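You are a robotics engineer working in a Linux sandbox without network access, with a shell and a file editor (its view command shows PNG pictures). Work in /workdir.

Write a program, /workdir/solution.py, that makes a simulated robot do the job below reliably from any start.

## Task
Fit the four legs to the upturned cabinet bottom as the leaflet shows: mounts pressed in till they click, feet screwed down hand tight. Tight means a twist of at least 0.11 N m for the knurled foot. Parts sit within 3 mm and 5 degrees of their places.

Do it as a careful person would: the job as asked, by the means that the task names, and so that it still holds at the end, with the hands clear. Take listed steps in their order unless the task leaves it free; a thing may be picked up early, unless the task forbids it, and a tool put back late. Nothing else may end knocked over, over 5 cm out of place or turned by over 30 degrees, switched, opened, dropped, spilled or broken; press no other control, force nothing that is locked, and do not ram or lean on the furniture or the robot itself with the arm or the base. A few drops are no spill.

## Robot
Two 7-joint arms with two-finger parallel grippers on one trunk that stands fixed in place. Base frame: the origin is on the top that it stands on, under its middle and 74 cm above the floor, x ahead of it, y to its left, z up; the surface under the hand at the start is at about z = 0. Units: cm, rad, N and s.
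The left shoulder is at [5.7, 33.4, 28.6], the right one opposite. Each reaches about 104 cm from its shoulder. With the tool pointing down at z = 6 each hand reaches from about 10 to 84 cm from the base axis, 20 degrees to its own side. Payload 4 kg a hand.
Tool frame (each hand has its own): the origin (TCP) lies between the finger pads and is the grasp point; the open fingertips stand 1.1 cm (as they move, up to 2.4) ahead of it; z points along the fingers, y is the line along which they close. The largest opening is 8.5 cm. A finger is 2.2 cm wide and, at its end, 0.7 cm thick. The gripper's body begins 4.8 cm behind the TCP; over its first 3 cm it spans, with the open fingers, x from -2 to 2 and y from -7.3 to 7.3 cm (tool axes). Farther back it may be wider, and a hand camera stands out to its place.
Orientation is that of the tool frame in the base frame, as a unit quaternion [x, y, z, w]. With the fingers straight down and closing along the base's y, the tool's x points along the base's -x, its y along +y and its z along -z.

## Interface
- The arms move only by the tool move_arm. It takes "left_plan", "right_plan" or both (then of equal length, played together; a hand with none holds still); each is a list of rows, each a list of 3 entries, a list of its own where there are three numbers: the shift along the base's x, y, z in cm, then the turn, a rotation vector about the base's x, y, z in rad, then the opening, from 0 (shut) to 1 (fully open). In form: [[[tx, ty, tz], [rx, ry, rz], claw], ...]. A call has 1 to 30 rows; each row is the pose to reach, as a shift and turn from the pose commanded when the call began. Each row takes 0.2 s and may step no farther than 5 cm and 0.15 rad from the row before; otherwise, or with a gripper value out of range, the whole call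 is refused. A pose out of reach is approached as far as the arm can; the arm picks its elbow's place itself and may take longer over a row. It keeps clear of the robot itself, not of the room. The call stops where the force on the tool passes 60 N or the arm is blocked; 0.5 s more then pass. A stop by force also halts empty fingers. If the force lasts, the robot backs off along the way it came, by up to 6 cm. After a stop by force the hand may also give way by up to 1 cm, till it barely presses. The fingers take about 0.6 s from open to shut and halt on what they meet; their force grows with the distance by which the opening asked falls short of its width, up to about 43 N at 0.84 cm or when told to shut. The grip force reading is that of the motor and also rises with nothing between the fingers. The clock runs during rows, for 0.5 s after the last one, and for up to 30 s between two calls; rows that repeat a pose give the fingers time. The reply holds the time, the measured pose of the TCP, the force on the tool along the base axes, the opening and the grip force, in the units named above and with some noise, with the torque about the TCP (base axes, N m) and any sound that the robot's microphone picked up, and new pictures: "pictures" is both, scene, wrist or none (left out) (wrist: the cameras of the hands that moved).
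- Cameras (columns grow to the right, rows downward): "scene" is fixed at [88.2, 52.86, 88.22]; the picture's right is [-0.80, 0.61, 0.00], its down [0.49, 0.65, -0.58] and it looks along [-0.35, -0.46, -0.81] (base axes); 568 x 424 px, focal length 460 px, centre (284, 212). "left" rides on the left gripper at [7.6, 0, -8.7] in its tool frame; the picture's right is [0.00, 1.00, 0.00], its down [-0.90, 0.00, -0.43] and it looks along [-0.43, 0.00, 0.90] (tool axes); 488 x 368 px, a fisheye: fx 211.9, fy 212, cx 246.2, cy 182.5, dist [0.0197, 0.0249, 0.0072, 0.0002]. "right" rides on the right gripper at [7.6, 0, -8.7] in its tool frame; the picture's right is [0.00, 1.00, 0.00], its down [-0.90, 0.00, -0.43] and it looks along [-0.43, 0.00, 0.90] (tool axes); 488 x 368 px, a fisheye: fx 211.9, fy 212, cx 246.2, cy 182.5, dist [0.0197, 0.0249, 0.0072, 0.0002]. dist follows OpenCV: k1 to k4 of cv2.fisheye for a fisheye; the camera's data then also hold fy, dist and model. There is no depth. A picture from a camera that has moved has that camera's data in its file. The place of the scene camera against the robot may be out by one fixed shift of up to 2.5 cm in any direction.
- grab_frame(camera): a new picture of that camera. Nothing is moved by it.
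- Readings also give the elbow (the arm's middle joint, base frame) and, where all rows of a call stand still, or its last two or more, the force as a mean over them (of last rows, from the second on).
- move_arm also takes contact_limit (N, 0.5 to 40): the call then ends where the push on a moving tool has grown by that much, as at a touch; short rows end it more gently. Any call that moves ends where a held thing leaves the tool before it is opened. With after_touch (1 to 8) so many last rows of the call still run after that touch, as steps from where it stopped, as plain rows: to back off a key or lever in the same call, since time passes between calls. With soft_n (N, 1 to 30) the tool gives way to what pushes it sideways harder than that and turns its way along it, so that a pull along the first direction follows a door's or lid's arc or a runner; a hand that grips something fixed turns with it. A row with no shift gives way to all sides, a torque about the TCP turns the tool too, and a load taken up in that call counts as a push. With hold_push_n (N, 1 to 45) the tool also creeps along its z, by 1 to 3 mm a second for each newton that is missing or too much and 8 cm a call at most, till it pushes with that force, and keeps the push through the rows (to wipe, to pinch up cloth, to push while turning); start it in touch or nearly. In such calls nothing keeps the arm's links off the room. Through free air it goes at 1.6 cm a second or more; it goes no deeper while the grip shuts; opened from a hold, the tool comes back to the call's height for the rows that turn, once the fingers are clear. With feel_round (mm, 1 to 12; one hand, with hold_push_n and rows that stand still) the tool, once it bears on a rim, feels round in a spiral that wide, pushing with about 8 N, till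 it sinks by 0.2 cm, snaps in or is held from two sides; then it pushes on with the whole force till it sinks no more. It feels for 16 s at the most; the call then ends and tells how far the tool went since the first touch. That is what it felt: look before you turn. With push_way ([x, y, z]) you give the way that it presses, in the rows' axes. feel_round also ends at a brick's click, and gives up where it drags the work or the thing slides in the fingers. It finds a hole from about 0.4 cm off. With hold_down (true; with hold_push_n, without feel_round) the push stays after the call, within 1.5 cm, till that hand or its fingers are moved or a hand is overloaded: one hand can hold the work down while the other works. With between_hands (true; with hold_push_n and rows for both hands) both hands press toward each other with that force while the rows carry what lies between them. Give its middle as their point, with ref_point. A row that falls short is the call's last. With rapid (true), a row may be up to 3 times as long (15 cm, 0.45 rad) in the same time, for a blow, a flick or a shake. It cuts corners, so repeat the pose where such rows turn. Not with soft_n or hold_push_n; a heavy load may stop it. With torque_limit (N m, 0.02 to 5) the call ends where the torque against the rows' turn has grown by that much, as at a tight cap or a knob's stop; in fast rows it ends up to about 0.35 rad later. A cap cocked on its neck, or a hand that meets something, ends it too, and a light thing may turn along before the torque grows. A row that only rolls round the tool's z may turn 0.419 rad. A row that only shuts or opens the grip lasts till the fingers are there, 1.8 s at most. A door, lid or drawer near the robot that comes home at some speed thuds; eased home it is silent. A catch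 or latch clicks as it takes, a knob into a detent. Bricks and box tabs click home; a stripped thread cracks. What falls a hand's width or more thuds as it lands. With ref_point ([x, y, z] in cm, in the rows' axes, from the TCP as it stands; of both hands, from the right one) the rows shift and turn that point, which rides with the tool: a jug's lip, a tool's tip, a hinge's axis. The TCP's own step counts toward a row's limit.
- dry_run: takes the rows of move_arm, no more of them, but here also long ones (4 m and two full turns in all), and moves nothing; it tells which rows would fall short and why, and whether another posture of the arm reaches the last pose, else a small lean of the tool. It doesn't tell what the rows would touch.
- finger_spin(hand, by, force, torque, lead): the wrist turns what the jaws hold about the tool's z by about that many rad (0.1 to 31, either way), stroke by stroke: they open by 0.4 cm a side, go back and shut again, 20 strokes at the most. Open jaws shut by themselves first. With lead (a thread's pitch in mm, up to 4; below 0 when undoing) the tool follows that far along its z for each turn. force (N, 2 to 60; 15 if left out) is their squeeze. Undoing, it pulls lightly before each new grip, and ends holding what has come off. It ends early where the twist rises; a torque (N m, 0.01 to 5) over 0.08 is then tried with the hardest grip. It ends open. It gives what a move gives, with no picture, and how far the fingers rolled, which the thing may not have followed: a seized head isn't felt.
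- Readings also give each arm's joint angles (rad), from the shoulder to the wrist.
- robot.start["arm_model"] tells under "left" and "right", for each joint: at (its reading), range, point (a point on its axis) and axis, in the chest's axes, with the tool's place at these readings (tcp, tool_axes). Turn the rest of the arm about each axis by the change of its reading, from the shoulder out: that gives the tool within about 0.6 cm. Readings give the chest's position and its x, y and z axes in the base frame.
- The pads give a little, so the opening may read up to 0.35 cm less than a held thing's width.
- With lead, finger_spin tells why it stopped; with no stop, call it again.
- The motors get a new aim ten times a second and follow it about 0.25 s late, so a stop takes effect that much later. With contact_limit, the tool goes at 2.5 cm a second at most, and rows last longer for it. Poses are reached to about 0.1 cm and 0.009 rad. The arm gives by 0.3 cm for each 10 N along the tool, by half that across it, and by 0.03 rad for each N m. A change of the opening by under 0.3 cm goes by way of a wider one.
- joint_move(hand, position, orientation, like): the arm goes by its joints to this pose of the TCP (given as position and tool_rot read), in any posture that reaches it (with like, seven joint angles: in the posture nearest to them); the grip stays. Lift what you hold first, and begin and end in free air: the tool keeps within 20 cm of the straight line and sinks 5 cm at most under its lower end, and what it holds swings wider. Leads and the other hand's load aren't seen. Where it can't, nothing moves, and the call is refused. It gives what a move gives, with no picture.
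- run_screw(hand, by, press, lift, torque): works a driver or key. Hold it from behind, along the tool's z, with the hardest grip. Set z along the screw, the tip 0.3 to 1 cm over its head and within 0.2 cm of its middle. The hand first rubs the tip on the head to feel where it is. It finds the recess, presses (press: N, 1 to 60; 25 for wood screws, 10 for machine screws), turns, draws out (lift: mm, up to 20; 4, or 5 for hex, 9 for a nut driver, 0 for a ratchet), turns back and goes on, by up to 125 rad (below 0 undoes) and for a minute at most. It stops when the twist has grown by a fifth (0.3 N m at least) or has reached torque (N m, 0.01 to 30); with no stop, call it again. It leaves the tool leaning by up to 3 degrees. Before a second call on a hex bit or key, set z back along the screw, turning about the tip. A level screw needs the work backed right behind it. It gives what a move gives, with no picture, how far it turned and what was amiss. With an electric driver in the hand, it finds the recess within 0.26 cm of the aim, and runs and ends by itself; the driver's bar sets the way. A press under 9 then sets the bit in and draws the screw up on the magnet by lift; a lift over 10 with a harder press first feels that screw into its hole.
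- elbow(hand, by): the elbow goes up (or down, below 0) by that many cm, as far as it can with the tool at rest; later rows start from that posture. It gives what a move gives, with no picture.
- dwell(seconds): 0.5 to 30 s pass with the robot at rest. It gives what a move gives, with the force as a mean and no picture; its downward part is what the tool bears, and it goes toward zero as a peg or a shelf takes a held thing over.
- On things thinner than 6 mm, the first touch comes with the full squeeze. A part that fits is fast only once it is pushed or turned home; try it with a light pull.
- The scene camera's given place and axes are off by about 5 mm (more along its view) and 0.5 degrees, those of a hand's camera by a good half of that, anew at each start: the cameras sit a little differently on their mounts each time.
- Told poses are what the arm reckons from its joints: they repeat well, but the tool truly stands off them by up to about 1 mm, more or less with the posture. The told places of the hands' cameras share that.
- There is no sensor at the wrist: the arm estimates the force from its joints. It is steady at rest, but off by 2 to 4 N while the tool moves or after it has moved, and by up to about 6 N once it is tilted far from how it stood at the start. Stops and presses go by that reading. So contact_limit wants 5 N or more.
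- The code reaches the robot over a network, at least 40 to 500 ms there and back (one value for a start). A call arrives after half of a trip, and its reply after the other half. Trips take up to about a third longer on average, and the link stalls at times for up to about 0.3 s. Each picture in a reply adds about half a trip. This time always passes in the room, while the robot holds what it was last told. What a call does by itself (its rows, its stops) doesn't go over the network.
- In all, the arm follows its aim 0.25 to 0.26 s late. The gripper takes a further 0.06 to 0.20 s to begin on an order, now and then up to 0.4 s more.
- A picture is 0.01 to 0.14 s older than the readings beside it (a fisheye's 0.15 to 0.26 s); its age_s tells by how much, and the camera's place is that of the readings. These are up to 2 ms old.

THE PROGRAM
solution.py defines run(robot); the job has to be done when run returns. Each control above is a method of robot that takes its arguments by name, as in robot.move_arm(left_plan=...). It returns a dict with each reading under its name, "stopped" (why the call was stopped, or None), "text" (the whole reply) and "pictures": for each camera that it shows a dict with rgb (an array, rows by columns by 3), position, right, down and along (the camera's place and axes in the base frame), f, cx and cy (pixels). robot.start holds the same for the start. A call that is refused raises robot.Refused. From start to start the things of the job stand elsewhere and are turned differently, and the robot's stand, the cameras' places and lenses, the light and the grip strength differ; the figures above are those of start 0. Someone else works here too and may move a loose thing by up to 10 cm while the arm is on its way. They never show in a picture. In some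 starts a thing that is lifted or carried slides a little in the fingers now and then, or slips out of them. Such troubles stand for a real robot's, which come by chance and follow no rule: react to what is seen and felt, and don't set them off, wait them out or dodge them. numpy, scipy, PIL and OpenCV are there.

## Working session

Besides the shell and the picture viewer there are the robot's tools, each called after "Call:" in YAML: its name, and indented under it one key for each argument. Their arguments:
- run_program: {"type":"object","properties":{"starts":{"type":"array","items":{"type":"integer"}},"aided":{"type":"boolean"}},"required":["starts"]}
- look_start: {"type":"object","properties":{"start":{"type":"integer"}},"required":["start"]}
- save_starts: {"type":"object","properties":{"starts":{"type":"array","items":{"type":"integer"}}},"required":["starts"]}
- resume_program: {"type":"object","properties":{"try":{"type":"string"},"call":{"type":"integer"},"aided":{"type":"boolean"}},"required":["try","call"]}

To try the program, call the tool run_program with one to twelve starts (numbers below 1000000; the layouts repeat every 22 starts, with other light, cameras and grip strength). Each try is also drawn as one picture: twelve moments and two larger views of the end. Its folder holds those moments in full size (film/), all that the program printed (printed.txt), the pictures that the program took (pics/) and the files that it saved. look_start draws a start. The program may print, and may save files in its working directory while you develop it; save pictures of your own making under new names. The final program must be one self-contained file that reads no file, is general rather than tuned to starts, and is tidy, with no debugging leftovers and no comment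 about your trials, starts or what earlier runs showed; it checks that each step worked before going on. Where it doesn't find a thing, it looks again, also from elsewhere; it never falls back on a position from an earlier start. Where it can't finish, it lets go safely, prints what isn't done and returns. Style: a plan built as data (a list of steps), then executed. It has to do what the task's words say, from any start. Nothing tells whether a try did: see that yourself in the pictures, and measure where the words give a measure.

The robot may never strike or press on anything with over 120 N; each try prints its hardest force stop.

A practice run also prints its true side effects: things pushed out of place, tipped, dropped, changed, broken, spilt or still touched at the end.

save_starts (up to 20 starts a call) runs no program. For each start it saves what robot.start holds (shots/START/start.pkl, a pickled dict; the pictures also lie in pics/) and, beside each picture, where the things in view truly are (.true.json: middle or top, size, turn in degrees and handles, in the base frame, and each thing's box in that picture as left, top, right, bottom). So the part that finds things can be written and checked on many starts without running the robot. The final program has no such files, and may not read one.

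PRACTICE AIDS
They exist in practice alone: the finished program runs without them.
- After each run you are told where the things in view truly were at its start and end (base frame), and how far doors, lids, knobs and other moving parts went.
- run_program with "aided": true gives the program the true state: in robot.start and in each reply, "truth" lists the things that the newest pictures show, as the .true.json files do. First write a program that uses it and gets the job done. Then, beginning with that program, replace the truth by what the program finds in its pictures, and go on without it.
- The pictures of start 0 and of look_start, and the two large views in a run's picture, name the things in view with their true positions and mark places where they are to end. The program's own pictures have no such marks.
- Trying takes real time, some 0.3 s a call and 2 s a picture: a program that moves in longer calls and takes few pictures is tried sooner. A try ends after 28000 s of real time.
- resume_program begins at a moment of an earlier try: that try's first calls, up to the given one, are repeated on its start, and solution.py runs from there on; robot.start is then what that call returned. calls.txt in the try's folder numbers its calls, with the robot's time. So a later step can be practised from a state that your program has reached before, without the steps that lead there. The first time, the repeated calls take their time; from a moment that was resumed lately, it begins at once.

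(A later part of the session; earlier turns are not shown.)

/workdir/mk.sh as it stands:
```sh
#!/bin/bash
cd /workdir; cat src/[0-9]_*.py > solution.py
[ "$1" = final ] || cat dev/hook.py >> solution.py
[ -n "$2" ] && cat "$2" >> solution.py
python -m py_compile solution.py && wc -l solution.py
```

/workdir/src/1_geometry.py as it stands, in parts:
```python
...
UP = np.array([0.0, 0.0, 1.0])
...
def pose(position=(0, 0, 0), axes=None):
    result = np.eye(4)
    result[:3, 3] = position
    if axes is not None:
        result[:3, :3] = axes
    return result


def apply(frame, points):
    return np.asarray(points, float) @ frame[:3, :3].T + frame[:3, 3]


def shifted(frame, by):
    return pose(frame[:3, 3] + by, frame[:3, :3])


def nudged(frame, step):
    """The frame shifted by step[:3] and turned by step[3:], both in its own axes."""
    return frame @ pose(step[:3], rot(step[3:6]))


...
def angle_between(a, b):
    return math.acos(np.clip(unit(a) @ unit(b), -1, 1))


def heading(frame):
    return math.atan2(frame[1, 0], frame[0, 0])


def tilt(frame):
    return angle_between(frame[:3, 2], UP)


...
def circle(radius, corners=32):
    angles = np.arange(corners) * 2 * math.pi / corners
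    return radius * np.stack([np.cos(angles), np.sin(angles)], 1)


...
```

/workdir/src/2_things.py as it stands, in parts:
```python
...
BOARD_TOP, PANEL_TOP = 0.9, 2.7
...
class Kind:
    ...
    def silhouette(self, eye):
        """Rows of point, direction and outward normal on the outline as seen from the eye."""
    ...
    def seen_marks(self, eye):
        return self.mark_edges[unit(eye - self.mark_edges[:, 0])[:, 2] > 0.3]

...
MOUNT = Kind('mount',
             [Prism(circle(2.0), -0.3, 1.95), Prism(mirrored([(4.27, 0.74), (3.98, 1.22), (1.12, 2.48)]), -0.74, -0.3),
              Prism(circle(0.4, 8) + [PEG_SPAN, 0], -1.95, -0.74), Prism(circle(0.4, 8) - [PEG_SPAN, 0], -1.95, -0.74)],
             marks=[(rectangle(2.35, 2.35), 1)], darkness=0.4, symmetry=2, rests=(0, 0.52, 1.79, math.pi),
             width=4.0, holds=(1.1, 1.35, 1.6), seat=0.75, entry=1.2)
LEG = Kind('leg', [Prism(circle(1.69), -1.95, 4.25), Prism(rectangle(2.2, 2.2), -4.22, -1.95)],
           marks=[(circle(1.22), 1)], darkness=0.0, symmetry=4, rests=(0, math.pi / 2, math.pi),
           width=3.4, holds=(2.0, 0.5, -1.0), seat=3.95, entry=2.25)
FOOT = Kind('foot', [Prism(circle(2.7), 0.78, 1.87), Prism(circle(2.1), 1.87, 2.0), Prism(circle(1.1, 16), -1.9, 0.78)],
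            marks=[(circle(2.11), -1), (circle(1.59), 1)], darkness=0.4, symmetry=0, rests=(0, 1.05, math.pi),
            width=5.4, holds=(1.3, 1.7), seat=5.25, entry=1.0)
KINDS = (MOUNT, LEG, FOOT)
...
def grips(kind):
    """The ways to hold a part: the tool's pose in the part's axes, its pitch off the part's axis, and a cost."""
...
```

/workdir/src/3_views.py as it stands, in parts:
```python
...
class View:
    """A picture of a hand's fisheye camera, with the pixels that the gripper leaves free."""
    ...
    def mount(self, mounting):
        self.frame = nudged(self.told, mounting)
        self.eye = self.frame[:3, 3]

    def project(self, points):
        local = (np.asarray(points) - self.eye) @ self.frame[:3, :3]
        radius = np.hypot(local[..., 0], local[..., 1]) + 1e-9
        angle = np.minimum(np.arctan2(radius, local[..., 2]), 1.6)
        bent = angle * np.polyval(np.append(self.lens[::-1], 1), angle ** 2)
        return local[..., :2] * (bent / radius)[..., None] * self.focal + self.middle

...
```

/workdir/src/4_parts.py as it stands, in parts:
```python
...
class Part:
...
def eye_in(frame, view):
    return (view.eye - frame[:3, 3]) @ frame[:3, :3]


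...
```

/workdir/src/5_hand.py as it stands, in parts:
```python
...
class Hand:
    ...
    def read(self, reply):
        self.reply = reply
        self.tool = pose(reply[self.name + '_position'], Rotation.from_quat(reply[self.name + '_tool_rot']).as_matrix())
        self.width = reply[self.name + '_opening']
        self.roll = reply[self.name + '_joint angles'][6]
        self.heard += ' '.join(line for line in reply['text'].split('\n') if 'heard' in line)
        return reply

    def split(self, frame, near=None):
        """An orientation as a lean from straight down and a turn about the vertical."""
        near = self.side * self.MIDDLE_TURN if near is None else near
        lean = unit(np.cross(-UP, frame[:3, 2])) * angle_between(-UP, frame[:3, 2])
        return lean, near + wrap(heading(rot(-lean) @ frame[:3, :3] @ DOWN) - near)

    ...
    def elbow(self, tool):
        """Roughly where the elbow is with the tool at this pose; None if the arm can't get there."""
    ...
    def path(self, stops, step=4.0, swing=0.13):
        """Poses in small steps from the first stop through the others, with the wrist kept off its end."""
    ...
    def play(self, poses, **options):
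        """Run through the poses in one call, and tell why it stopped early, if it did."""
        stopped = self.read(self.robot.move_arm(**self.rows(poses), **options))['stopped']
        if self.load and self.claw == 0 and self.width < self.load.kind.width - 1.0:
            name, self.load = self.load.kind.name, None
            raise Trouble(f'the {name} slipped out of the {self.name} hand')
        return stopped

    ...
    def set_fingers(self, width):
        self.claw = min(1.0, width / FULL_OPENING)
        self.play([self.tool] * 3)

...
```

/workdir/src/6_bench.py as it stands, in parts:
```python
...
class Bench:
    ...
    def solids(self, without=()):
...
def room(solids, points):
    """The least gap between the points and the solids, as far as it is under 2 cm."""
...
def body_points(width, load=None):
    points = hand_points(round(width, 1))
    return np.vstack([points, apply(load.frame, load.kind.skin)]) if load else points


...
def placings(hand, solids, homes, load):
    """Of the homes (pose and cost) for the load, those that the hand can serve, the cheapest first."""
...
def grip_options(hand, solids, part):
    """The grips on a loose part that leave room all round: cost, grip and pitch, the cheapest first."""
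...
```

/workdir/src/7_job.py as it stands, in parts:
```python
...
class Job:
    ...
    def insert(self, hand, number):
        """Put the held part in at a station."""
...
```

```bash
cd /workdir && for r in runs/008* runs/009* runs/010*; do echo == $r; cut -c1-250 $r/printed.txt; done; tail -40 runs/010_start0/solution.py
```

```text
== runs/008_start0
spin 272.5 [62.09, -8.44, 14.43] [0.002, 1.0, 0.002, -0.002] F [0.2, 0.4, 1.9] M [0.0, -0.07, -0.03] op 6.63 0.0 None ['fingers rolled: 6.283', 'strokes: 3']
{'stopped': None, 'clock': 272.5, 'chest position': [-0.01, 0.0, 28.59], 'chest axes': [[1.0, 0.0, 0.0], [0.0, 1.0, 0.0], [0.0, 0.0, 1.0]], 'fingers rolled': 6.283, 'strokes': 3, 'pictures': {}}
[([40.5, -22.0, 3.1], 90.0, 0), ([33.9, -26.8, 2.0], 0.0, 0), ([61.9, -8.3, 11.5], -34.0, 0), ([36.7, 41.5, 2.9], -62.0, 0)] [([37.4, 31.0, 5.2], 37.0, 0), ([61.9, -8.3, 7.5], 88.0, 0), ([68.6, 23.7, 5.2], 92.0, 0), ([47.0, 46.4, 5.2], 87.0, 0)] [([5
spin 305.8 [62.02, -8.4, 14.13] [0.0, 1.0, -0.001, -0.002] F [1.4, 2.8, 1.7] M [-0.29, 0.13, 0.0] op 6.63 0.1 None ['fingers rolled: 6.283', 'strokes: 3']
{'stopped': None, 'clock': 305.8, 'chest position': [-0.01, 0.0, 28.59], 'chest axes': [[1.0, 0.0, 0.0], [0.0, 1.0, 0.0], [0.0, 0.0, 1.0]], 'fingers rolled': 6.283, 'strokes': 3, 'pictures': {}}
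[([40.5, -22.0, 3.1], 90.0, 0), ([33.9, -26.8, 2.0], 0.0, 0), ([61.9, -8.3, 11.2], -32.0, 0), ([36.7, 41.5, 2.9], -62.0, 0)] [([37.4, 31.0, 5.2], 37.0, 0), ([61.9, -8.3, 7.5], 88.0, 0), ([68.6, 23.7, 5.2], 92.0, 0), ([47.0, 46.4, 5.2], 87.0, 0)] [([5
spin 325.9 [62.01, -8.4, 14.25] [0.997, -0.083, -0.005, -0.001] F [3.0, 1.3, 1.7] M [-0.11, 0.28, 0.0] op 5.41 43.1 it has come off its thread and is still held ['fingers rolled: 0.192', 'strokes: 2', 'stopped: it has come off its thread and is still
{'stopped': 'it has come off its thread and is still held', 'clock': 325.9, 'chest position': [-0.01, 0.0, 28.59], 'chest axes': [[1.0, 0.0, 0.0], [0.0, 1.0, 0.0], [0.0, 0.0, 1.0]], 'fingers rolled': 0.192, 'strokes': 2, 'pictures': {}}
[([40.5, -22.0, 3.1], 90.0, 0), ([33.9, -26.8, 2.0], 0.0, 0), ([61.9, -8.3, 11.1], -42.0, 0), ([36.7, 41.5, 2.9], -62.0, 0)] [([37.4, 31.0, 5.2], 37.0, 0), ([61.9, -8.3, 7.5], 86.0, 0), ([68.6, 23.7, 5.2], 92.0, 0), ([47.0, 46.4, 5.2], 87.0, 0)] [([5
grip 329.4 [62.01, -8.4, 14.25] [0.997, -0.083, -0.005, -0.001] F [3.2, 0.9, 2.3] M [-0.02, 0.32, 0.0] op 5.41 43.0 None []
torque 330.6 [62.02, -8.4, 14.25] [0.996, -0.089, -0.005, -0.001] F [1.5, -0.9, -1.7] M [0.35, 0.24, 0.17] op 5.41 42.7 stopped in row 3 (left hand): the torque grew by the amount asked; the commanded pose is now the measured one ['stopped in row 3 (
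[([40.5, -22.0, 3.1], 90.0, 0), ([33.9, -26.8, 2.0], 0.0, 0), ([61.9, -8.3, 11.1], -43.0, 0), ([36.7, 41.5, 2.9], -62.0, 0)] [([37.4, 31.0, 5.2], 37.0, 0), ([61.9, -8.3, 7.5], 86.0, 0), ([68.6, 23.7, 5.2], 92.0, 0), ([47.0, 46.4, 5.2], 87.0, 0)] [([5
open 334.0 [62.02, -8.4, 14.25] [0.996, -0.089, -0.005, -0.001] F [1.0, -0.8, -0.2] M [0.34, 0.14, 0.05] op 6.84 0.1 None []
[([40.5, -22.0, 3.1], 90.0, 0), ([33.9, -26.8, 2.0], 0.0, 0), ([61.9, -8.3, 11.1], -42.0, 0), ([36.7, 41.5, 2.9], -62.0, 0)] [([37.4, 31.0, 5.2], 37.0, 0), ([61.9, -8.3, 7.5], 86.0, 0), ([68.6, 23.7, 5.2], 92.0, 0), ([47.0, 46.4, 5.2], 87.0, 0)] [([5
grip 337.5 [62.02, -8.4, 14.27] [0.996, -0.089, -0.005, 0.0] F [1.6, -0.4, 0.7] M [0.25, 0.26, 0.03] op 5.41 42.6 None []
torque 339.0 [62.03, -8.39, 14.26] [0.995, -0.101, -0.006, -0.001] F [2.1, -0.4, 0.1] M [0.14, 0.47, 0.07] op 5.41 42.7 stopped in row 4 (left hand): the torque grew by the amount asked; the commanded pose is now the measured one ['heard: pop', 'stop
[([40.5, -22.0, 3.1], 90.0, 0), ([33.9, -26.8, 2.0], 0.0, 0), ([61.9, -8.3, 11.1], -43.0, 0), ([36.7, 41.5, 2.9], -62.0, 0)] [([37.4, 31.0, 5.2], 37.0, 0), ([61.9, -8.3, 7.5], 85.0, 0), ([68.6, 23.7, 5.2], 92.0, 0), ([47.0, 46.4, 5.2], 87.0, 0)] [([5
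open 342.4 [62.03, -8.39, 14.26] [0.994, -0.105, -0.006, -0.001] F [1.0, 0.0, -2.0] M [0.1, 0.37, -0.13] op 6.84 0.1 None []
[([40.5, -22.0, 3.1], 90.0, 0), ([33.9, -26.8, 2.0], 0.0, 0), ([61.9, -8.3, 11.1], -42.0, 0), ([36.7, 41.5, 2.9], -62.0, 0)] [([37.4, 31.0, 5.2], 37.0, 0), ([61.9, -8.3, 7.5], 86.0, 0), ([68.6, 23.7, 5.2], 92.0, 0), ([47.0, 46.4, 5.2], 87.0, 0)] [([5
== runs/009_start0
spin 307.1 [62.0, -8.38, 14.11] [-0.435, 0.9, 0.002, 0.006] F [2.9, 0.9, -1.1] M [-0.01, 0.45, -0.04] op 6.63 0.0 the twist at the wrist rose to the torque asked for ['heard: pop', 'fingers rolled: 12.27', 'strokes: 6', 'stopped: the twist at the wri
    [('cabinet leg', [61.9, -8.3, 7.5], 87.0, 0), ('leg mount', [61.9, -8.3, 3.5], 89.0, 0), ('knurled foot', [61.9, -8.3, 11.1], -42.0, 0), ('cabinet bottom panel', [52.8, 2.9, 1.8], 90.0, 0)]
grip 309.6 [62.0, -8.38, 14.15] [-0.435, 0.9, 0.002, 0.006] F [2.7, -0.1, -1.0] M [0.2, 0.36, -0.07] op 5.41 43.2 None []
dwell 311.3 [62.0, -8.38, 14.15] [-0.435, 0.9, 0.002, 0.006] F [2.4, 0.0, -1.7] M [0.21, 0.33, -0.06] op 5.41 42.6 None []
turn 313.3 [62.0, -8.38, 14.15] [-0.435, 0.9, 0.002, 0.006] F [2.3, 0.6, -1.7] M [0.1, 0.31, -0.08] op 5.41 42.5 None []
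turn 315.3 [62.0, -8.37, 14.15] [-0.431, 0.902, 0.002, 0.006] F [1.6, -0.2, -1.5] M [0.22, 0.24, -0.06] op 5.41 43.3 None []
turn 317.4 [62.0, -8.37, 14.15] [-0.429, 0.903, 0.002, 0.006] F [0.2, -0.5, -1.3] M [0.25, 0.07, -0.01] op 5.41 42.5 None []
turn 319.3 [62.01, -8.37, 14.15] [-0.429, 0.903, 0.002, 0.006] F [0.5, -0.8, -1.3] M [0.32, 0.07, 0.03] op 5.41 43.4 None []
    [('cabinet leg', [61.9, -8.3, 7.5], 86.0, 0), ('leg mount', [61.9, -8.3, 3.5], 89.0, 0), ('knurled foot', [62.0, -8.4, 11.1], -42.0, 0), ('cabinet bottom panel', [52.8, 2.9, 1.8], 90.0, 0)]
turn 321.8 [62.01, -8.37, 14.15] [-0.427, 0.904, 0.001, 0.006] F [0.8, 0.5, -1.2] M [0.13, 0.11, 0.02] op 5.41 42.5 None []
turn 323.8 [62.01, -8.37, 14.15] [-0.423, 0.906, 0.001, 0.005] F [1.7, 0.7, -0.2] M [0.03, 0.29, 0.07] op 5.41 43.1 None []
turn 325.8 [62.01, -8.36, 14.15] [-0.423, 0.906, 0.001, 0.005] F [2.6, 0.7, 0.6] M [0.06, 0.39, 0.08] op 5.41 43.2 None []
turn 327.8 [62.01, -8.36, 14.15] [-0.419, 0.908, 0.001, 0.006] F [1.5, -1.8, 1.1] M [0.46, 0.22, 0.2] op 5.41 42.1 None []
    [('cabinet leg', [61.9, -8.3, 7.5], 85.0, 0), ('leg mount', [61.9, -8.3, 3.5], 89.0, 0), ('knurled foot', [62.0, -8.4, 11.1], -44.0, 0), ('cabinet bottom panel', [52.8, 2.9, 1.8], 90.0, 0)]
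turn 330.2 [62.01, -8.36, 14.15] [-0.419, 0.908, 0.001, 0.006] F [1.7, -1.7, 1.2] M [0.45, 0.24, 0.2] op 5.41 42.6 None []
turn 332.2 [62.01, -8.36, 14.15] [-0.416, 0.909, 0.001, 0.005] F [2.8, -1.1, 0.3] M [0.34, 0.41, 0.3] op 5.41 42.6 None []
turn 334.2 [62.02, -8.36, 14.15] [-0.415, 0.91, 0.001, 0.005] F [2.2, -1.0, 0.7] M [0.32, 0.36, 0.39] op 5.41 42.2 None []
turn 336.2 [62.02, -8.35, 14.15] [-0.413, 0.911, 0.0, 0.005] F [1.7, -1.0, 1.1] M [0.34, 0.3, 0.43] op 5.41 42.6 None []
    [('cabinet leg', [61.9, -8.3, 7.5], 84.0, 0), ('leg mount', [61.9, -8.3, 3.5], 89.0, 0), ('knurled foot', [62.0, -8.3, 11.1], -44.0, 0), ('cabinet bottom panel', [52.8, 2.9, 1.8], 90.0, 0)]
turn 338.7 [62.02, -8.35, 14.15] [-0.41, 0.912, 0.0, 0.005] F [1.3, 0.2, 0.7] M [0.13, 0.19, 0.65] op 5.41 42.7 None []
turn 340.8 [62.01, -8.36, 14.15] [-0.408, 0.913, 0.0, 0.005] F [0.3, 0.6, 1.3] M [0.16, -0.01, 0.7] op 5.41 42.4 None []
    [('cabinet leg', [61.9, -8.4, 7.5], 84.0, 0), ('leg mount', [61.9, -8.3, 3.5], 88.0, 0), ('knurled foot', [62.0, -8.4, 11.1], -45.0, 0), ('cabinet bottom panel', [52.8, 2.9, 1.8], 90.0, 0)]
open 343.3 [61.99, -8.39, 14.14] [-0.4, 0.916, 0.001, 0.006] F [0.5, 0.9, 0.8] M [0.03, 0.1, 0.04] op 6.84 0.0 None []
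    [('cabinet leg', [61.9, -8.4, 7.5], 87.0, 0), ('leg mount', [61.9, -8.3, 3.5], 89.0, 0), ('knurled foot', [61.9, -8.4, 11.1], -41.0, 0), ('cabinet bottom panel', [52.8, 2.9, 1.8], 90.0, 0)]
grip 345.9 [61.98, -8.4, 14.16] [-0.4, 0.916, 0.0, 0.006] F [0.0, 1.1, 3.3] M [0.08, -0.02, 0.06] op 5.41 42.6 None ['heard: snap']
pull 350.7 [61.98, -8.38, 15.09] [-0.4, 0.916, 0.0, 0.006] F [-0.7, 2.0, -0.1] M [-0.16, -0.17, -0.12] op 5.41 43.0 None []
    [('cabinet leg', [61.9, -8.3, 8.4], 87.0, 0), ('leg mount', [61.9, -8.3, 3.5], 89.0, 0), ('knurled foot', [61.9, -8.4, 12.0], -41.0, 0), ('cabinet bottom panel', [52.8, 2.9, 1.8], 90.0, 0)]
== runs/010_start0
spin 305.3 [62.01, -8.43, 14.2] [-0.543, 0.84, 0.005, 0.003] F [3.6, 1.0, -0.3] M [0.1, 0.54, -0.1] op 6.63 0.0 the twist at the wrist rose to the torque asked for ['fingers rolled: 12.252', 'strokes: 6', 'stopped: the twist at the wrist rose to the 
58.99937915802002
    [('cabinet leg', [61.9, -8.3, 7.5], 91.0, 0), ('leg mount', [61.9, -8.3, 3.5], 90.0, 0), ('knurled foot', [61.9, -8.3, 11.2], -28.0, 0), ('cabinet bottom panel', [52.8, 2.9, 1.8], 90.0, 0)]
59.976088523864746
grip 307.8 [62.02, -8.44, 14.23] [-0.543, 0.84, 0.005, 0.003] F [4.1, 0.8, -0.5] M [0.07, 0.65, -0.09] op 5.41 43.2 None []
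dwell 309.7 [62.02, -8.44, 14.23] [-0.543, 0.84, 0.005, 0.003] F [3.9, 0.0, -0.3] M [0.19, 0.58, -0.09] op 5.41 42.6 None []
dwell 311.4 [62.02, -8.44, 14.23] [-0.543, 0.84, 0.004, 0.003] F [3.7, 0.3, -1.4] M [0.17, 0.57, -0.06] op 5.41 42.5 None []
dwell 313.3 [62.02, -8.44, 14.23] [-0.543, 0.84, 0.004, 0.003] F [3.4, 0.8, -1.2] M [0.09, 0.5, -0.08] op 5.41 42.5 None []
turn 320.5 [61.99, -8.43, 14.23] [-0.507, 0.862, 0.004, 0.003] F [0.9, 0.5, -0.7] M [0.2, 0.07, 0.11] op 5.41 42.9 None []
turn 327.7 [61.98, -8.41, 14.23] [-0.466, 0.885, 0.003, 0.003] F [1.7, -1.7, 2.3] M [0.33, 0.25, 0.15] op 5.41 42.5 None []
turn 335.3 [62.01, -8.43, 14.22] [-0.437, 0.9, 0.004, 0.002] F [-0.2, -1.0, -0.3] M [0.4, 0.06, 0.16] op 5.41 42.7 stopped in row 27 (left hand): the torque grew by the amount asked; the commanded pose is now the measured one ['stopped in row 27 (lef
dwell 337.1 [62.01, -8.43, 14.22] [-0.437, 0.9, 0.004, 0.002] F [0.3, -1.1, 0.2] M [0.4, 0.15, 0.16] op 5.41 42.5 None []
dwell 338.9 [62.01, -8.43, 14.22] [-0.437, 0.9, 0.004, 0.002] F [0.4, -0.7, 0.0] M [0.32, 0.16, 0.17] op 5.41 42.5 None []
dwell 340.7 [62.01, -8.43, 14.22] [-0.437, 0.9, 0.004, 0.002] F [0.0, -0.8, -0.2] M [0.33, 0.11, 0.16] op 5.41 42.6 None []
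    [('cabinet leg', [62.0, -8.3, 7.5], 86.0, 1), ('leg mount', [61.9, -8.3, 3.5], 90.0, 0), ('knurled foot', [62.0, -8.4, 11.1], -42.0, 1), ('cabinet bottom panel', [52.8, 2.9, 1.8], 90.0, 0)]
94.04014348983765
back 343.2 [62.01, -8.43, 14.22] [-0.438, 0.899, 0.004, 0.002] F [-0.3, 0.5, -0.1] M [0.15, 0.1, 0.1] op 5.41 43.1 None []
back 345.2 [62.01, -8.43, 14.22] [-0.441, 0.897, 0.003, 0.002] F [-0.2, 0.4, -0.9] M [0.23, 0.07, 0.11] op 5.41 42.9 None []
back 347.1 [62.01, -8.43, 14.22] [-0.446, 0.895, 0.003, 0.002] F [1.0, -0.8, 0.1] M [0.37, 0.15, 0.02] op 5.41 42.7 None []
back 349.1 [62.01, -8.42, 14.22] [-0.446, 0.895, 0.003, 0.002] F [0.3, -0.8, 0.5] M [0.37, 0.05, -0.02] op 5.41 42.1 None []
back 351.1 [62.01, -8.42, 14.22] [-0.45, 0.893, 0.003, 0.002] F [-0.7, 1.4, 0.5] M [0.02, -0.16, 0.08] op 5.41 42.4 None []
back 353.2 [62.01, -8.42, 14.22] [-0.454, 0.891, 0.003, 0.002] F [0.1, 1.0, 0.1] M [0.02, -0.03, 0.06] op 5.41 42.6 None []
    [('cabinet leg', [62.0, -8.3, 7.5], 88.0, 1), ('leg mount', [61.9, -8.3, 3.5], 90.0, 0), ('knurled foot', [62.0, -8.4, 11.1], -40.0, 1), ('cabinet bottom panel', [52.8, 2.9, 1.8], 90.0, 0)]
back 355.7 [62.02, -8.42, 14.22] [-0.458, 0.889, 0.003, 0.002] F [1.4, -0.5, 0.8] M [0.2, 0.07, 0.05] op 5.41 42.7 None []
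back 357.7 [62.02, -8.42, 14.22] [-0.462, 0.887, 0.003, 0.002] F [2.6, -0.4, 0.5] M [0.15, 0.25, 0.06] op 5.41 42.9 None []
back 359.7 [62.02, -8.42, 14.22] [-0.466, 0.885, 0.003, 0.002] F [2.0, -0.9, -0.1] M [0.24, 0.23, 0.12] op 5.41 43.0 None []
back 361.7 [62.02, -8.42, 14.22] [-0.469, 0.883, 0.003, 0.002] F [1.8, -1.0, 0.6] M [0.22, 0.19, 0.11] op 5.41 43.0 None []
back 363.7 [62.03, -8.42, 14.22] [-0.473, 0.881, 0.003, 0.002] F [2.1, -1.8, 0.1] M [0.31, 0.16, 0.04] op 5.41 41.9 None []
back 365.6 [62.02, -8.42, 14.22] [-0.477, 0.879, 0.003, 0.001] F [-0.3, -2.0, -0.3] M [0.37, -0.16, -0.01] op 5.36 43.1 None []
    [('cabinet leg', [62.0, -8.4, 7.5], 91.0, 1), ('leg mount', [61.9, -8.3, 3.5], 90.0, 0), ('knurled foot', [62.0, -8.4, 11.1], -37.0, 1), ('cabinet bottom panel', [52.8, 2.9, 1.8], 90.0, 0)]
back 368.1 [62.02, -8.41, 14.22] [-0.481, 0.877, 0.003, 0.002] F [0.4, -0.3, -0.4] M [0.12, -0.16, -0.01] op 5.36 43.1 None []
back 370.1 [62.02, -8.41, 14.22] [-0.481, 0.877, 0.003, 0.002] F [0.2, 0.1, -0.1] M [0.07, -0.16, -0.01] op 5.36 42.6 None []
back 372.1 [62.01, -8.41, 14.22] [-0.485, 0.875, 0.003, 0.002] F [0.1, -0.4, 0.3] M [0.24, -0.15, 0.0] op 5.36 42.7 None []
back 374.1 [62.0, -8.41, 14.22] [-0.49, 0.872, 0.003, 0.002] F [-1.2, -1.1, 1.6] M [0.35, -0.34, -0.05] op 5.36 42.8 None []
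back 376.1 [62.0, -8.41, 14.22] [-0.492, 0.871, 0.003, 0.002] F [-0.6, -1.8, 1.1] M [0.45, -0.26, -0.1] op 5.36 42.4 None []
back 378.1 [61.99, -8.42, 14.22] [-0.494, 0.87, 0.003, 0.003] F [-0.8, -1.0, 0.8] M [0.31, -0.32, -0.15] op 5.36 43.0 None []
    [('cabinet leg', [61.9, -8.3, 7.5], 93.0, 0), ('leg mount', [61.9, -8.3, 3.5], 90.0, 0), ('knurled foot', [62.0, -8.4, 11.1], -35.0, 1), ('cabinet bottom panel', [52.8, 2.9, 1.8], 90.0, 0)]
back 380.5 [61.99, -8.42, 14.22] [-0.5, 0.866, 0.003, 0.003] F [0.0, -0.9, 0.3] M [0.28, -0.15, -0.24] op 5.36 42.4 None []
back 382.5 [61.99, -8.42, 14.22] [-0.5, 0.866, 0.003, 0.003] F [0.0, -0.7, 0.5] M [0.24, -0.15, -0.23] op 5.36 42.6 None []
back 384.5 [61.98, -8.42, 14.22] [-0.506, 0.862, 0.003, 0.003] F [-0.4, -0.6, 0.6] M [0.26, -0.25, -0.22] op 5.36 43.1 None []
back 386.5 [61.98, -8.43, 14.22] [-0.507, 0.862, 0.003, 0.003] F [1.0, -0.9, -0.1] M [0.26, -0.06, -0.26] op 5.36 42.8 None []
back 388.5 [61.98, -8.43, 14.22] [-0.512, 0.859, 0.003, 0.003] F [0.0, 0.7, 0.6] M [0.16, -0.17, -0.3] op 5.36 43.1 None []
back 390.5 [61.97, -8.43, 14.22] [-0.517, 0.856, 0.003, 0.003] F [0.3, 1.2, 0.8] M [0.15, -0.13, -0.23] op 5.36 42.6 None []
    [('cabinet leg', [61.9, -8.3, 7.5], 93.0, 0), ('leg mount', [61.9, -8.3, 3.5], 90.0, 0), ('knurled foot', [62.0, -8.4, 11.1], -32.0, 0), ('cabinet bottom panel', [52.8, 2.9, 1.8], 90.0, 0)]
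back 392.9 [61.97, -8.43, 14.22] [-0.517, 0.856, 0.003, 0.003] F [0.2, 0.8, 0.4] M [0.21, -0.14, -0.22] op 5.36 43.0 None []
back 394.9 [61.97, -8.43, 14.22] [-0.523, 0.853, 0.003, 0.003] F [0.1, 1.1, 1.1] M [0.11, -0.12, -0.13] op 5.36 42.5 None []
    [('cabinet leg', [61.9, -8.3, 7.5], 93.0, 0), ('leg mount', [61.9, -8.3, 3.5], 90.0, 0), ('knurled foot', [62.0, -8.4, 11.1], -31.0, 0), ('cabinet bottom panel', [52.8, 2.9, 1.8], 90.0, 0)]
152.8910174369812
def cam_look(target, dist, azim, elev):
    """tool pose so that camera looks at the target; azim is direction the camera looks toward; elev downwards"""
    a = np.array([math.cos(azim) * math.cos(elev), math.sin(azim) * math.cos(elev), -math.sin(elev)])
    right = np.array([-math.sin(azim), math.cos(azim), 0])
    down = np.cross(a, right)
    Rc = np.stack([right, down, a], 1)
    R = Rc @ CAM_R.T
    u, _, vt = np.linalg.svd(R); R = u @ vt
    return np.array(target) - a * dist - R @ CAM_P, R

def brief(r, h, tag=''):
    extra = [l for l in r['text'].split('\n') if not l.startswith(('left_', 'right_', 'chest', 'clock', 'left joints', 'right joints'))]
    print(tag, r.get('clock'), r[h + '_position'], r[h + '_tool_rot'], 'F', r[h + '_wrist_force'], 'M', r[h + '_moment'], 'op', r[h + '_opening'], r[h + '_gripper_force'], r['stopped'], extra)
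def things(robot, name):
    return [(t['centre'], t['yaw'], t['tilt']) for t in robot.grab_frame(camera='scene')['truth'] if t['name'] == name]
def still(b, h, n, **kw):
    return b.call('move_arm', **{h + '_plan': [[[0, 0, 0], [0, 0, 0], b.grip[h]]] * n}, **kw)
import time
def st(robot):
    T = robot.grab_frame(camera='scene')['truth']
    print('   ', [(t['name'], t['centre'], t['yaw'], t['tilt']) for t in T if abs(t['centre'][0] - 62) < 3 and abs(t['centre'][1] + 8.3) < 3 or 'panel' in t['name']])
def run(robot):
    b = Bot(robot)
    h = 'left'
    t0 = time.time()
    r = b.call('finger_spin', hand=h, by=20, force=5, torque=0.06, lead=4); brief(r, h, 'spin'); print(time.time() - t0); st(robot); print(time.time() - t0)
    brief(b.go(h, g=0, hold=4), h, 'grip')
    for k in range(3): brief(b.call('dwell', seconds=1.0), h, 'dwell')
    for k in range(4):
        rows = [[[0, 0, 0], [0, 0, -0.003 * i], 0] for i in range(1, 31)]
        r = b.call('move_arm', left_plan=rows, torque_limit=0.15); brief(r, h, 'turn')
        if r['stopped']: break
    for k in range(3): brief(b.call('dwell', seconds=1.0), h, 'dwell')
    st(robot); print(time.time() - t0)
    for k in range(26):
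        rows = [[[0, 0, 0], [0, 0, 0.004 * min(i, 2)], 0] for i in range(1, 7)]
        brief(b.call('move_arm', left_plan=rows), h, 'back')
        if k % 6 == 5: st(robot)
    st(robot); print(time.time() - t0)
    b.save()
```

```bash
cd /workdir && sed -n 325,340p runs/014_start101/calls.txt | cut -c1-200; cat > dev/x1.py <<'EOF'

def run(robot):
    h = Hand(robot, 'right', -1)
    def st():
        T = robot.grab_frame(camera='scene')['truth']
        return [(t['name'][-4:], t['centre'], t['yaw'], t['tilt']) for t in T if abs(t['centre'][0] - 62.2) < 3 and abs(t['centre'][1] + 13.2) < 3]
    def mz(tag, t=False):
        r = h.reply
        print(tag, r['clock'], 'yaw %.3f' % heading(h.tool), 'F', r['right_wrist_force'], 'M', r['right_moment'], h.heard, r['stopped'] and r['stopped'][:20], st() if t else ''); h.heard = ''
    mz('start', True)
    h.set_fingers(0); mz('grip')
    for rep in range(3):
        for k in range(6):
            s = h.play([nudged(h.tool, [0, 0, 0, 0, 0, 0.003 * k]) for k in range(1, 31)], torque_limit=0.15); mz('turn')
            if s: break
        h.play([h.tool] * 3); mz('rest', True)
        h.set_fingers(6.2); mz('open')
        h.play([h.tool] * 3); mz('rest', True)
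        h.set_fingers(0); mz('grip')
    base = h.tool
    for k in range(1, 22):
        h.play([nudged(h.tool, [0, 0, 0, 0, 0, 0.008])] * 3); p = 'pop' in h.heard; mz('step', k % 4 == 0 or p)
        if p: break
    h.set_fingers(6.2); mz('open', True)
    h.play([h.tool] * 3); mz('rest', True)
    h.set_fingers(0); mz('grip', True)
EOF
./mk.sh final dev/x1.py
```

```text
325 498.6 s move_arm
326 499.6 s move_arm
327 500.6 s move_arm
328 501.6 s move_arm
329 563.6 s finger_spin
330 614.7 s finger_spin
331 616.1 s move_arm
332 623.9 s move_arm
333 630.8 s move_arm
334 637.2 s move_arm
335 639.0 s move_arm
336 640.5 s move_arm
337 642.1 s move_arm
338 642.2 s dry_run
339 645.8 s move_arm
340 646.0 s dry_run
1246 solution.py
```

Call:
resume_program:
  try: "runs/014_start101"
  call: 330
  aided: true

```text
start 101: the program ran to its end; ended at 675 s after 41 calls; force stops 0; side effects: lg foot0 is still touched; picture: runs/015_start101/film.png
truly, at the start (base frame, cm): cabinet leg middle [44.4, 39.3, 5.2], turned 59.0 degrees; cabinet leg middle [72.3, 4.6, 4.3], turned 105.0 degrees; cabinet leg middle [69.3, 28.2, 5.2], turned 52.0 degrees; cabinet leg middle [62.9, 39.7, 5.2], turned -118.0 degrees; leg mount middle [62.7, -27.0, 3.1], turned 180.0 degrees; leg mount middle [70.3, -39.2, 2.4], turned 23.0 degrees; leg mount middle [50.9, -27.0, 3.1], turned 180.0 degrees; leg mount middle [54.6, -34.8, 3.0], turned -24.0 degrees; knurled foot middle [43.3, -43.3, 2.9], turned -60.0 degrees; knurled foot middle [30.7, -37.2, 2.0], turned -66.0 degrees; knurled foot middle [50.4, 21.4, 2.9], turned 92.0 degrees; knurled foot middle [34.6, 33.3, 1.9], turned -132.0 degrees; leg leaflet middle [21.3, -4.2, 13.3], turned 89.0 degrees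; cabinet bottom panel middle [53.0, -2.0, 1.8], turned 90.0 degrees; leg job board middle [53.5, -2.0, 1.9], turned 90.0 degrees
truly, at the end (base frame, cm): cabinet leg middle [43.8, -13.2, 7.5], turned 90.0 degrees; cabinet leg middle [62.2, -13.2, 7.5], turned 87.0 degrees; cabinet leg middle [62.2, 9.2, 7.5], turned 89.0 degrees; cabinet leg middle [43.8, 9.2, 7.5], turned -92.0 degrees; leg mount middle [62.2, -13.2, 3.5], turned 89.0 degrees; leg mount middle [43.8, 9.2, 3.5], turned 90.0 degrees; leg mount middle [62.2, 9.2, 3.5], turned -90.0 degrees; leg mount middle [43.8, -13.2, 3.5], turned -90.0 degrees; knurled foot middle [62.2, -13.2, 11.1], turned -86.0 degrees; knurled foot middle [30.7, -37.2, 2.0], turned -66.0 degrees; knurled foot middle [50.4, 21.4, 2.9], turned 92.0 degrees; knurled foot middle [34.7, 33.5, 1.9], turned -134.0 degrees; cabinet bottom panel middle [53.0, -2.0, 1.8], turned 90.0 degrees; leg job board middle [53.5, -2.0, 1.9], turned 90.0 degrees; leg leaflet middle [21.3, -4.2, 13.3], turned 89.0 degrees
 647.0 yaw -1.657 F [1.7, -4.4, -2.7] M [0.37, 0.39, 0.08]  None [(' leg', [62.2, -13.2, 7.5], 86.0, 0), ('ount', [62.2, -13.2, 3.5], 90.0, 0), ('foot', [62.2, -13.2, 11.1], -86.0, 0)]
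open 648.7 yaw -1.667 F [2.3, -2.5, -3.0] M [0.23, 0.36, -0.15]  None 
rest 649.9 yaw -1.667 F [1.9, -2.7, -2.6] M [0.3, 0.27, -0.14]  None [(' leg', [62.2, -13.2, 7.5], 88.0, 0), ('ount', [62.2, -13.2, 3.5], 90.0, 0), ('foot', [62.2, -13.2, 11.1], -85.0, 0)]
grip 651.6 yaw -1.667 F [1.6, -3.3, -3.0] M [0.35, 0.24, -0.1]  None 
turn 655.3 yaw -1.690 F [0.8, -0.7, -2.9] M [-0.12, 0.15, 0.09]  stopped in row 14 (r 
rest 656.5 yaw -1.690 F [0.9, -0.9, -3.3] M [-0.07, 0.18, 0.1]  None [(' leg', [62.2, -13.2, 7.5], 86.0, 0), ('ount', [62.2, -13.2, 3.5], 90.0, 0), ('foot', [62.2, -13.2, 11.1], -86.0, 0)]
open 658.0 yaw -1.698 F [1.2, -1.6, -2.1] M [0.05, 0.24, -0.14]  None 
rest 659.2 yaw -1.698 F [1.2, -2.0, -1.6] M [0.05, 0.21, -0.13]  None [(' leg', [62.2, -13.2, 7.5], 88.0, 0), ('ount', [62.2, -13.2, 3.5], 90.0, 0), ('foot', [62.2, -13.2, 11.1], -85.0, 0)]
grip 660.9 yaw -1.698 F [0.7, -1.8, -2.2] M [0.03, 0.14, -0.12]  None 
step 662.1 yaw -1.698 F [1.0, -1.9, -1.7] M [0.06, 0.2, -0.12]  None 
step 663.3 yaw -1.705 F [0.4, -2.0, -3.5] M [0.12, 0.05, -0.05]  None 
step 664.5 yaw -1.714 F [1.5, -1.1, -3.6] M [-0.02, 0.2, 0.02]  None 
step 665.7 yaw -1.719 F [1.2, -0.7, -2.9] M [-0.06, 0.07, 0.1]  None [(' leg', [62.2, -13.2, 7.5], 86.0, 0), ('ount', [62.2, -13.2, 3.5], 90.0, 0), ('foot', [62.2, -13.2, 11.1], -86.0, 0)]
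step 667.0 yaw -1.727 F [1.2, -1.4, -3.0] M [0.0, 0.09, 0.23]  None 
step 668.2 yaw -1.732 F [1.2, -1.5, -2.8] M [-0.02, 0.1, 0.3]  None 
step 669.4 yaw -1.735 F [0.5, -2.8, -2.0] M [0.13, -0.05, 0.38]  None 
step 670.5 yaw -1.751 F [2.0, -2.9, -2.2] M [0.21, 0.16, 0.3] heard: pop None [(' leg', [62.2, -13.2, 7.5], 85.0, 0), ('ount', [62.2, -13.2, 3.5], 89.0, 0), ('foot', [62.2, -13.2, 11.1], -88.0, 0)]
open 672.1 yaw -1.759 F [2.2, -2.6, -2.0] M [0.19, 0.23, 0.01]  None [(' leg', [62.2, -13.2, 7.5], 87.0, 0), ('ount', [62.2, -13.2, 3.5], 89.0, 0), ('foot', [62.2, -13.2, 11.1], -86.0, 0)]
rest 673.4 yaw -1.759 F [1.8, -1.6, -2.7] M [0.06, 0.15, -0.01]  None [(' leg', [62.2, -13.2, 7.5], 87.0, 0), ('ount', [62.2, -13.2, 3.5], 89.0, 0), ('foot', [62.2, -13.2, 11.1], -86.0, 0)]
grip 674.9 yaw -1.759 F [1.5, -0.8, -1.9] M [-0.06, 0.07, -0.02]  None [(' leg', [62.2, -13.2, 7.5], 87.0, 0), ('ount', [62.2, -13.2, 3.5], 89.0, 0), ('foot', [62.2, -13.2, 11.1], -86.0, 0)]
```

```bash
cd /workdir && cut -c1-220 runs/015_start101/printed.txt | head -16
```

```text
start 614.7 yaw -1.381 F [1.3, -1.9, -3.2] M [0.2, 0.17, -0.04]  the twist at the wri [(' leg', [62.2, -13.2, 7.5], 90.0, 0), ('ount', [62.2, -13.2, 3.5], 90.0, 0), ('foot', [62.2, -13.2, 11.2], -73.0, 0)]
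grip 616.4 yaw -1.381 F [0.6, -0.8, -1.2] M [0.05, 0.09, -0.06]  None 
turn 623.4 yaw -1.463 F [3.7, -3.0, -4.1] M [0.11, 0.49, 0.06]  None 
turn 630.0 yaw -1.554 F [1.2, -1.8, -2.0] M [0.09, 0.18, -0.05]  None 
turn 636.8 yaw -1.627 F [3.1, -1.7, 0.4] M [0.0, 0.42, 0.06]  stopped in row 29 (r 
rest 638.0 yaw -1.627 F [2.8, -1.4, 0.2] M [-0.04, 0.36, 0.08]  None [(' leg', [62.2, -13.2, 7.5], 86.0, 0), ('ount', [62.2, -13.2, 3.5], 90.0, 0), ('foot', [62.2, -13.2, 11.1], -86.0, 0)]
open 639.5 yaw -1.636 F [1.1, -0.7, -1.6] M [0.0, 0.16, -0.23]  None 
rest 640.7 yaw -1.636 F [1.6, -1.1, -1.2] M [0.07, 0.23, -0.23]  None [(' leg', [62.2, -13.2, 7.5], 88.0, 0), ('ount', [62.2, -13.2, 3.5], 90.0, 0), ('foot', [62.2, -13.2, 11.1], -85.0, 0)]
grip 642.4 yaw -1.636 F [1.1, -0.8, -1.4] M [0.05, 0.19, -0.21]  None 
turn 645.8 yaw -1.657 F [1.4, -4.5, -2.5] M [0.36, 0.35, 0.07]  stopped in row 14 (r 
rest 647.0 yaw -1.657 F [1.7, -4.4, -2.7] M [0.37, 0.39, 0.08]  None [(' leg', [62.2, -13.2, 7.5], 86.0, 0), ('ount', [62.2, -13.2, 3.5], 90.0, 0), ('foot', [62.2, -13.2, 11.1], -86.0, 0)]
open 648.7 yaw -1.667 F [2.3, -2.5, -3.0] M [0.23, 0.36, -0.15]  None 
rest 649.9 yaw -1.667 F [1.9, -2.7, -2.6] M [0.3, 0.27, -0.14]  None [(' leg', [62.2, -13.2, 7.5], 88.0, 0), ('ount', [62.2, -13.2, 3.5], 90.0, 0), ('foot', [62.2, -13.2, 11.1], -85.0, 0)]
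grip 651.6 yaw -1.667 F [1.6, -3.3, -3.0] M [0.35, 0.24, -0.1]  None 
turn 655.3 yaw -1.690 F [0.8, -0.7, -2.9] M [-0.12, 0.15, 0.09]  stopped in row 14 (r 
rest 656.5 yaw -1.690 F [0.9, -0.9, -3.3] M [-0.07, 0.18, 0.1]  None [(' leg', [62.2, -13.2, 7.5], 86.0, 0), ('ount', [62.2, -13.2, 3.5], 90.0, 0), ('foot', [62.2, -13.2, 11.1], -86.0, 0)]
```

```bash
cd /workdir && ls shots | head -50 | tr '\n' ' '; cat > dev/off.py <<'EOF'
import glob, pickle, sys, time, os
sys.path.insert(0, '/workdir/dev')
from mont import mont
for f in sorted(glob.glob('/workdir/src/[0-9]_*.py')):
    exec(compile(open(f).read(), f, 'exec'))
np.set_printoptions(precision=2, suppress=True, linewidth=170)
KIND = {k.name: k for k in KINDS}
NAMES = {'leg mount': MOUNT, 'cabinet leg': LEG, 'knurled foot': FOOT}
class Fake:
    class Refused(Exception): pass
    def __init__(s, n=0): s.start = pickle.load(open(f'/workdir/shots/{n}/start.pkl', 'rb'))
def views_of(run):
    out = []
    for i, l in enumerate(pickle.load(open(run + '/views.pkl', 'rb'))):
        pic = dict(l['pic']); pic['rgb'] = cv2.imdecode(pic['rgb'], -1)
        v = View(pic, l['tool'], round(l['width'], 1), l['mounting']); v.rgb = pic['rgb']; v.log = l; v.index = i; v.hand = l['hand']
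        out.append(v)
    last = {v.hand: v.log['mounting'] for v in out}
    for v in out: v.mount(last[v.hand])
    return out
def overlay(view, parts, centre, half=45, scale=4):
    c = np.round(view.project(centre)).astype(int)
    M = np.array([[scale, 0, (half - c[0]) * scale], [0, scale, (half - c[1]) * scale]], float)
    im = cv2.warpAffine(view.rgb, M, (2 * half * scale,) * 2, flags=cv2.INTER_CUBIC)
    im = (255 * (im / 255.0) ** 0.7).astype(np.uint8)
    for k, f in parts:
        e = eye_in(f, view)
        for rows, col in ((k.silhouette(e), (0, 255, 0)), (k.seen_marks(e), (255, 0, 0))):
            for p in view.project(apply(f, rows[:, 0])):
                cv2.circle(im, tuple(np.round((M[:, :2] @ p + M[:, 2]) * 4).astype(int)), 4, col, -1, cv2.LINE_AA, 2)
    return im
EOF
cat dev/mont.py; cat > dev/t1.py <<'EOF'
exec(open('/workdir/dev/off.py').read())
V = views_of('runs/014_start100')
job = Job(Fake(12)); b = job.bench
b.panel = pose([53.09, -6.94, 2.55]); b.board = shifted(b.panel, -PANEL_TOP * UP); b.leaflet = pose([22.2, -6.2, 0])
b.loose = [Part(KIND[k], f) for k, f in V[52].log['parts']]
part = [p for p in b.loose if p.frame[0, 3] > 72][0]
print(part.frame)
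h = job.hands[0]
print(h.shoulder, h.upper_arm, h.forearm, h.hand_length)
around = b.solids([part])
n = 0
for cost, grip, pitch in grip_options(h, around, part):
    tool = part.frame @ grip
    load = Part(MOUNT, np.linalg.inv(grip))
    stands = job.stands(MOUNT, max(0.1, tilt(part.frame) - 0.4))
    print(round(cost, 2), round(np.degrees(pitch)), tool[:3, 2], h.split(tool)[1], any(placings(h, around, stands, load)))
    n += 1
print(n)
for grip, pitch, cost in grips(MOUNT):
    tool = part.frame @ grip
    lean = angle_between(tool[:3, 2], -UP)
    if lean < 1.15 and abs(tool[2, 1]) < 0.3:
        print(round(np.degrees(pitch)), grip[:3,3], tool[:3, 2], 'turn %.1f' % h.split(tool)[1], h.elbow(tool), room(around, apply(tool, body_points(6.4))), room(around, apply(tool, body_points(4.0))))
EOF
python dev/t1.py
```

```text
0 1 10 11 12 13 14 15 16 17 18 19 2 20 21 22 23 24 25 3 4 44 45 5 6 7 8 9 import sys, pickle, numpy as np
from PIL import Image, ImageDraw
def mont(ims, out, cols=3, scale=1.0, labels=None):
    ims=[Image.fromarray(i) if isinstance(i,np.ndarray) else i for i in ims]
    ims=[i.resize((int(i.width*scale),int(i.height*scale)),Image.LANCZOS) for i in ims]
    w=max(i.width for i in ims); h=max(i.height for i in ims)
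    W=Image.new('RGB',(w*cols,h*((len(ims)+cols-1)//cols)))
    for k,i in enumerate(ims):
        W.paste(i,((k%cols)*w,(k//cols)*h))
        ImageDraw.Draw(W).text(((k%cols)*w+3,(k//cols)*h+3), str(labels[k]) if labels else str(k), fill=(255,255,0))
    W.save(out)
if __name__=='__main__':
    L=pickle.load(open(sys.argv[1],'rb'))
    mont([l['pic']['rgb'] for l in L],'v/a.png',4,1.0,[f"{k} {l['tag']}" for k,l in enumerate(L)])
[[  0.11   0.2    0.97  73.59]
 [  0.99  -0.02  -0.11 -33.23]
 [ -0.     0.98  -0.2    2.24]
 [  0.     0.     0.     1.  ]]
[  5.74 -33.46  28.59] 42.0866510903398 31.44451144476568 30.950042003202515
0
45 [0.23 0.87 2.5 ] [-0.85 -0.09 -0.52] turn -3.3 None -2.8940864710591914 -2.8940864710591914
45 [0.  0.9 2.5] [-0.83  0.09 -0.55] turn -3.3 None -2.1887969052548235 -2.1887969052548235
45 [-0.23  0.87  2.5 ] [-0.81  0.27 -0.53] turn -3.2 None -2.869953930830186 -2.869953930830186
45 [0.23 0.87 2.5 ] [-0.85 -0.09 -0.52] turn -0.2 None -0.13210372237394274 -0.0659911475832744
45 [0.  0.9 2.5] [-0.83  0.09 -0.55] turn -0.1 None 0.828271331350434 0.5790903153147662
45 [-0.23  0.87  2.5 ] [-0.81  0.27 -0.53] turn -0.0 None -0.09802933410191805 -0.043973545447708595
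55 [0.27 1.01 2.33] [-0.74 -0.14 -0.66] turn -3.3 None -0.708720578335722 -0.708720578335722
55 [0.   1.04 2.33] [-0.72  0.08 -0.69] turn -3.3 None 0.0771979216642329 0.0771979216642329
55 [-0.27  1.01  2.33] [-0.7   0.29 -0.66] turn -3.2 None -0.6787463721698419 -0.6787463721698419
55 [0.27 1.01 2.33] [-0.74 -0.14 -0.66] turn -0.2 None -0.08954415018600681 -0.08517860028325464
55 [0.   1.04 2.33] [-0.72  0.08 -0.69] turn -0.1 None 0.873838831977463 0.5611089329824663
55 [-0.27  1.01  2.33] [-0.7   0.29 -0.66] turn -0.1 None -0.05525183378088094 -0.06307361685889212
65 [0.3  1.11 1.89] [-0.61 -0.17 -0.77] turn -3.3 None 0.03809270887478089 -0.010010214427797592
65 [0.3  1.11 2.14] [-0.61 -0.17 -0.77] turn -3.3 None -0.012626363201595048 -0.06072928650417353
65 [0.   1.15 1.89] [-0.59  0.06 -0.8 ] turn -3.3 None 1.005608688090648 0.6390087191231615
65 [0.   1.15 2.14] [-0.59  0.06 -0.8 ] turn -3.3 None 0.9548896160142721 0.5882896470467855
65 [-0.3   1.11  1.89] [-0.56  0.29 -0.77] turn -3.2 None 0.07268446602458445 0.012292662323139858
65 [-0.3   1.11  2.14] [-0.56  0.29 -0.77] turn -3.2 None 0.021965393948208956 -0.038426409753235635
65 [0.3  1.11 1.89] [-0.61 -0.17 -0.77] turn -0.1 None 0.03809270887478089 -0.010010214427797592
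65 [0.3  1.11 2.14] [-0.61 -0.17 -0.77] turn -0.1 None -0.012626363201595048 -0.06072928650417353
65 [0.   1.15 1.89] [-0.59  0.06 -0.8 ] turn -0.1 None 1.005608688090648 0.6390087191231615
65 [0.   1.15 2.14] [-0.59  0.06 -0.8 ] turn -0.1 None 0.9548896160142721 0.5882896470467855
65 [-0.3   1.11  1.89] [-0.56  0.29 -0.77] turn -0.1 None 0.07268446602458534 0.012292662323140302
65 [-0.3   1.11  2.14] [-0.56  0.29 -0.77] turn -0.1 None 0.021965393948209844 -0.03842640975323519
75 [0.32 1.19 1.68] [-0.47 -0.2  -0.86] turn -3.3 None 0.1470316026204257 0.05733298580311752
75 [0.32 1.19 1.93] [-0.47 -0.2  -0.86] turn -3.3 None 0.0963125305440502 0.006613913726742027
75 [0.   1.23 1.68] [-0.45  0.04 -0.89] turn -3.3 None 1.1196800684779538 0.7105256573413605
75 [0.   1.23 1.93] [-0.45  0.04 -0.89] turn -3.3 None 1.0689609964015787 0.6598065852649855
75 [-0.32  1.19  1.68] [-0.41  0.29 -0.86] turn -3.2 None 0.1819952147709829 0.07993825502982022
75 [-0.32  1.19  1.93] [-0.41  0.29 -0.86] turn -3.2 None 0.13127614269460786 0.029219182953445166
75 [0.32 1.19 1.68] [-0.47 -0.2  -0.86] turn -0.1 None 0.1470316026204257 0.05733298580311752
75 [0.32 1.19 1.93] [-0.47 -0.2  -0.86] turn -0.1 None 0.0963125305440502 0.006613913726742027
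75 [0.   1.23 1.68] [-0.45  0.04 -0.89] turn -0.1 None 1.1196800684779538 0.7105256573413605
75 [0.   1.23 1.93] [-0.45  0.04 -0.89] turn -0.1 None 1.0689609964015787 0.6598065852649855
75 [-0.32  1.19  1.68] [-0.41  0.29 -0.86] turn -0.1 None 0.18199521477098424 0.0799382550298211
75 [-0.32  1.19  1.93] [-0.41  0.29 -0.86] turn -0.1 None 0.13127614269460874 0.02921918295344561
85 [0.33 1.22 1.46] [-0.31 -0.23 -0.92] turn -3.2 None 0.2846815499665829 0.1655238834241537
85 [0.33 1.22 1.71] [-0.31 -0.23 -0.92] turn -3.2 None 0.2339624778902074 0.1148048113477782
85 [0.   1.27 1.46] [-0.29  0.03 -0.96] turn -3.3 None 1.2633060440455934 0.8242058137349972
85 [0.   1.27 1.71] [-0.29  0.03 -0.96] turn -3.3 None 1.212586971969218 0.7734867416586217
85 [-0.33  1.22  1.46] [-0.25  0.28 -0.93] turn -3.3 None 0.32007813274793806 0.18852685623345433
85 [-0.33  1.22  1.71] [-0.25  0.28 -0.93] turn -3.3 None 0.26935906067156257 0.13780778415707884
85 [0.33 1.22 1.46] [-0.31 -0.23 -0.92] turn -0.1 None 0.2846815499665829 0.1655238834241537
85 [0.33 1.22 1.71] [-0.31 -0.23 -0.92] turn -0.1 None 0.2339624778902074 0.1148048113477782
85 [0.   1.27 1.46] [-0.29  0.03 -0.96] turn -0.1 None 1.2633060440455934 0.8242058137349972
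85 [0.   1.27 1.71] [-0.29  0.03 -0.96] turn -0.1 None 1.212586971969218 0.7734867416586217
85 [-0.33  1.22  1.46] [-0.25  0.28 -0.93] turn -0.1 None 0.3200781327479394 0.18852685623345522
85 [-0.33  1.22  1.71] [-0.25  0.28 -0.93] turn -0.1 None 0.2693590606715639 0.13780778415707973
95 [0.   1.27 1.24] [-0.12  0.01 -0.99] turn -3.3 None 1.4321226122041928 0.9765950742769851
95 [0.   1.27 1.49] [-0.12  0.01 -0.99] turn -3.3 None 1.3814035401278169 0.9258760022006092
95 [0.   1.27 1.24] [-0.12  0.01 -0.99] turn -0.1 None 1.4321226122041928 0.9765950742769851
95 [0.   1.27 1.49] [-0.12  0.01 -0.99] turn -0.1 None 1.3814035401278169 0.9258760022006092
```

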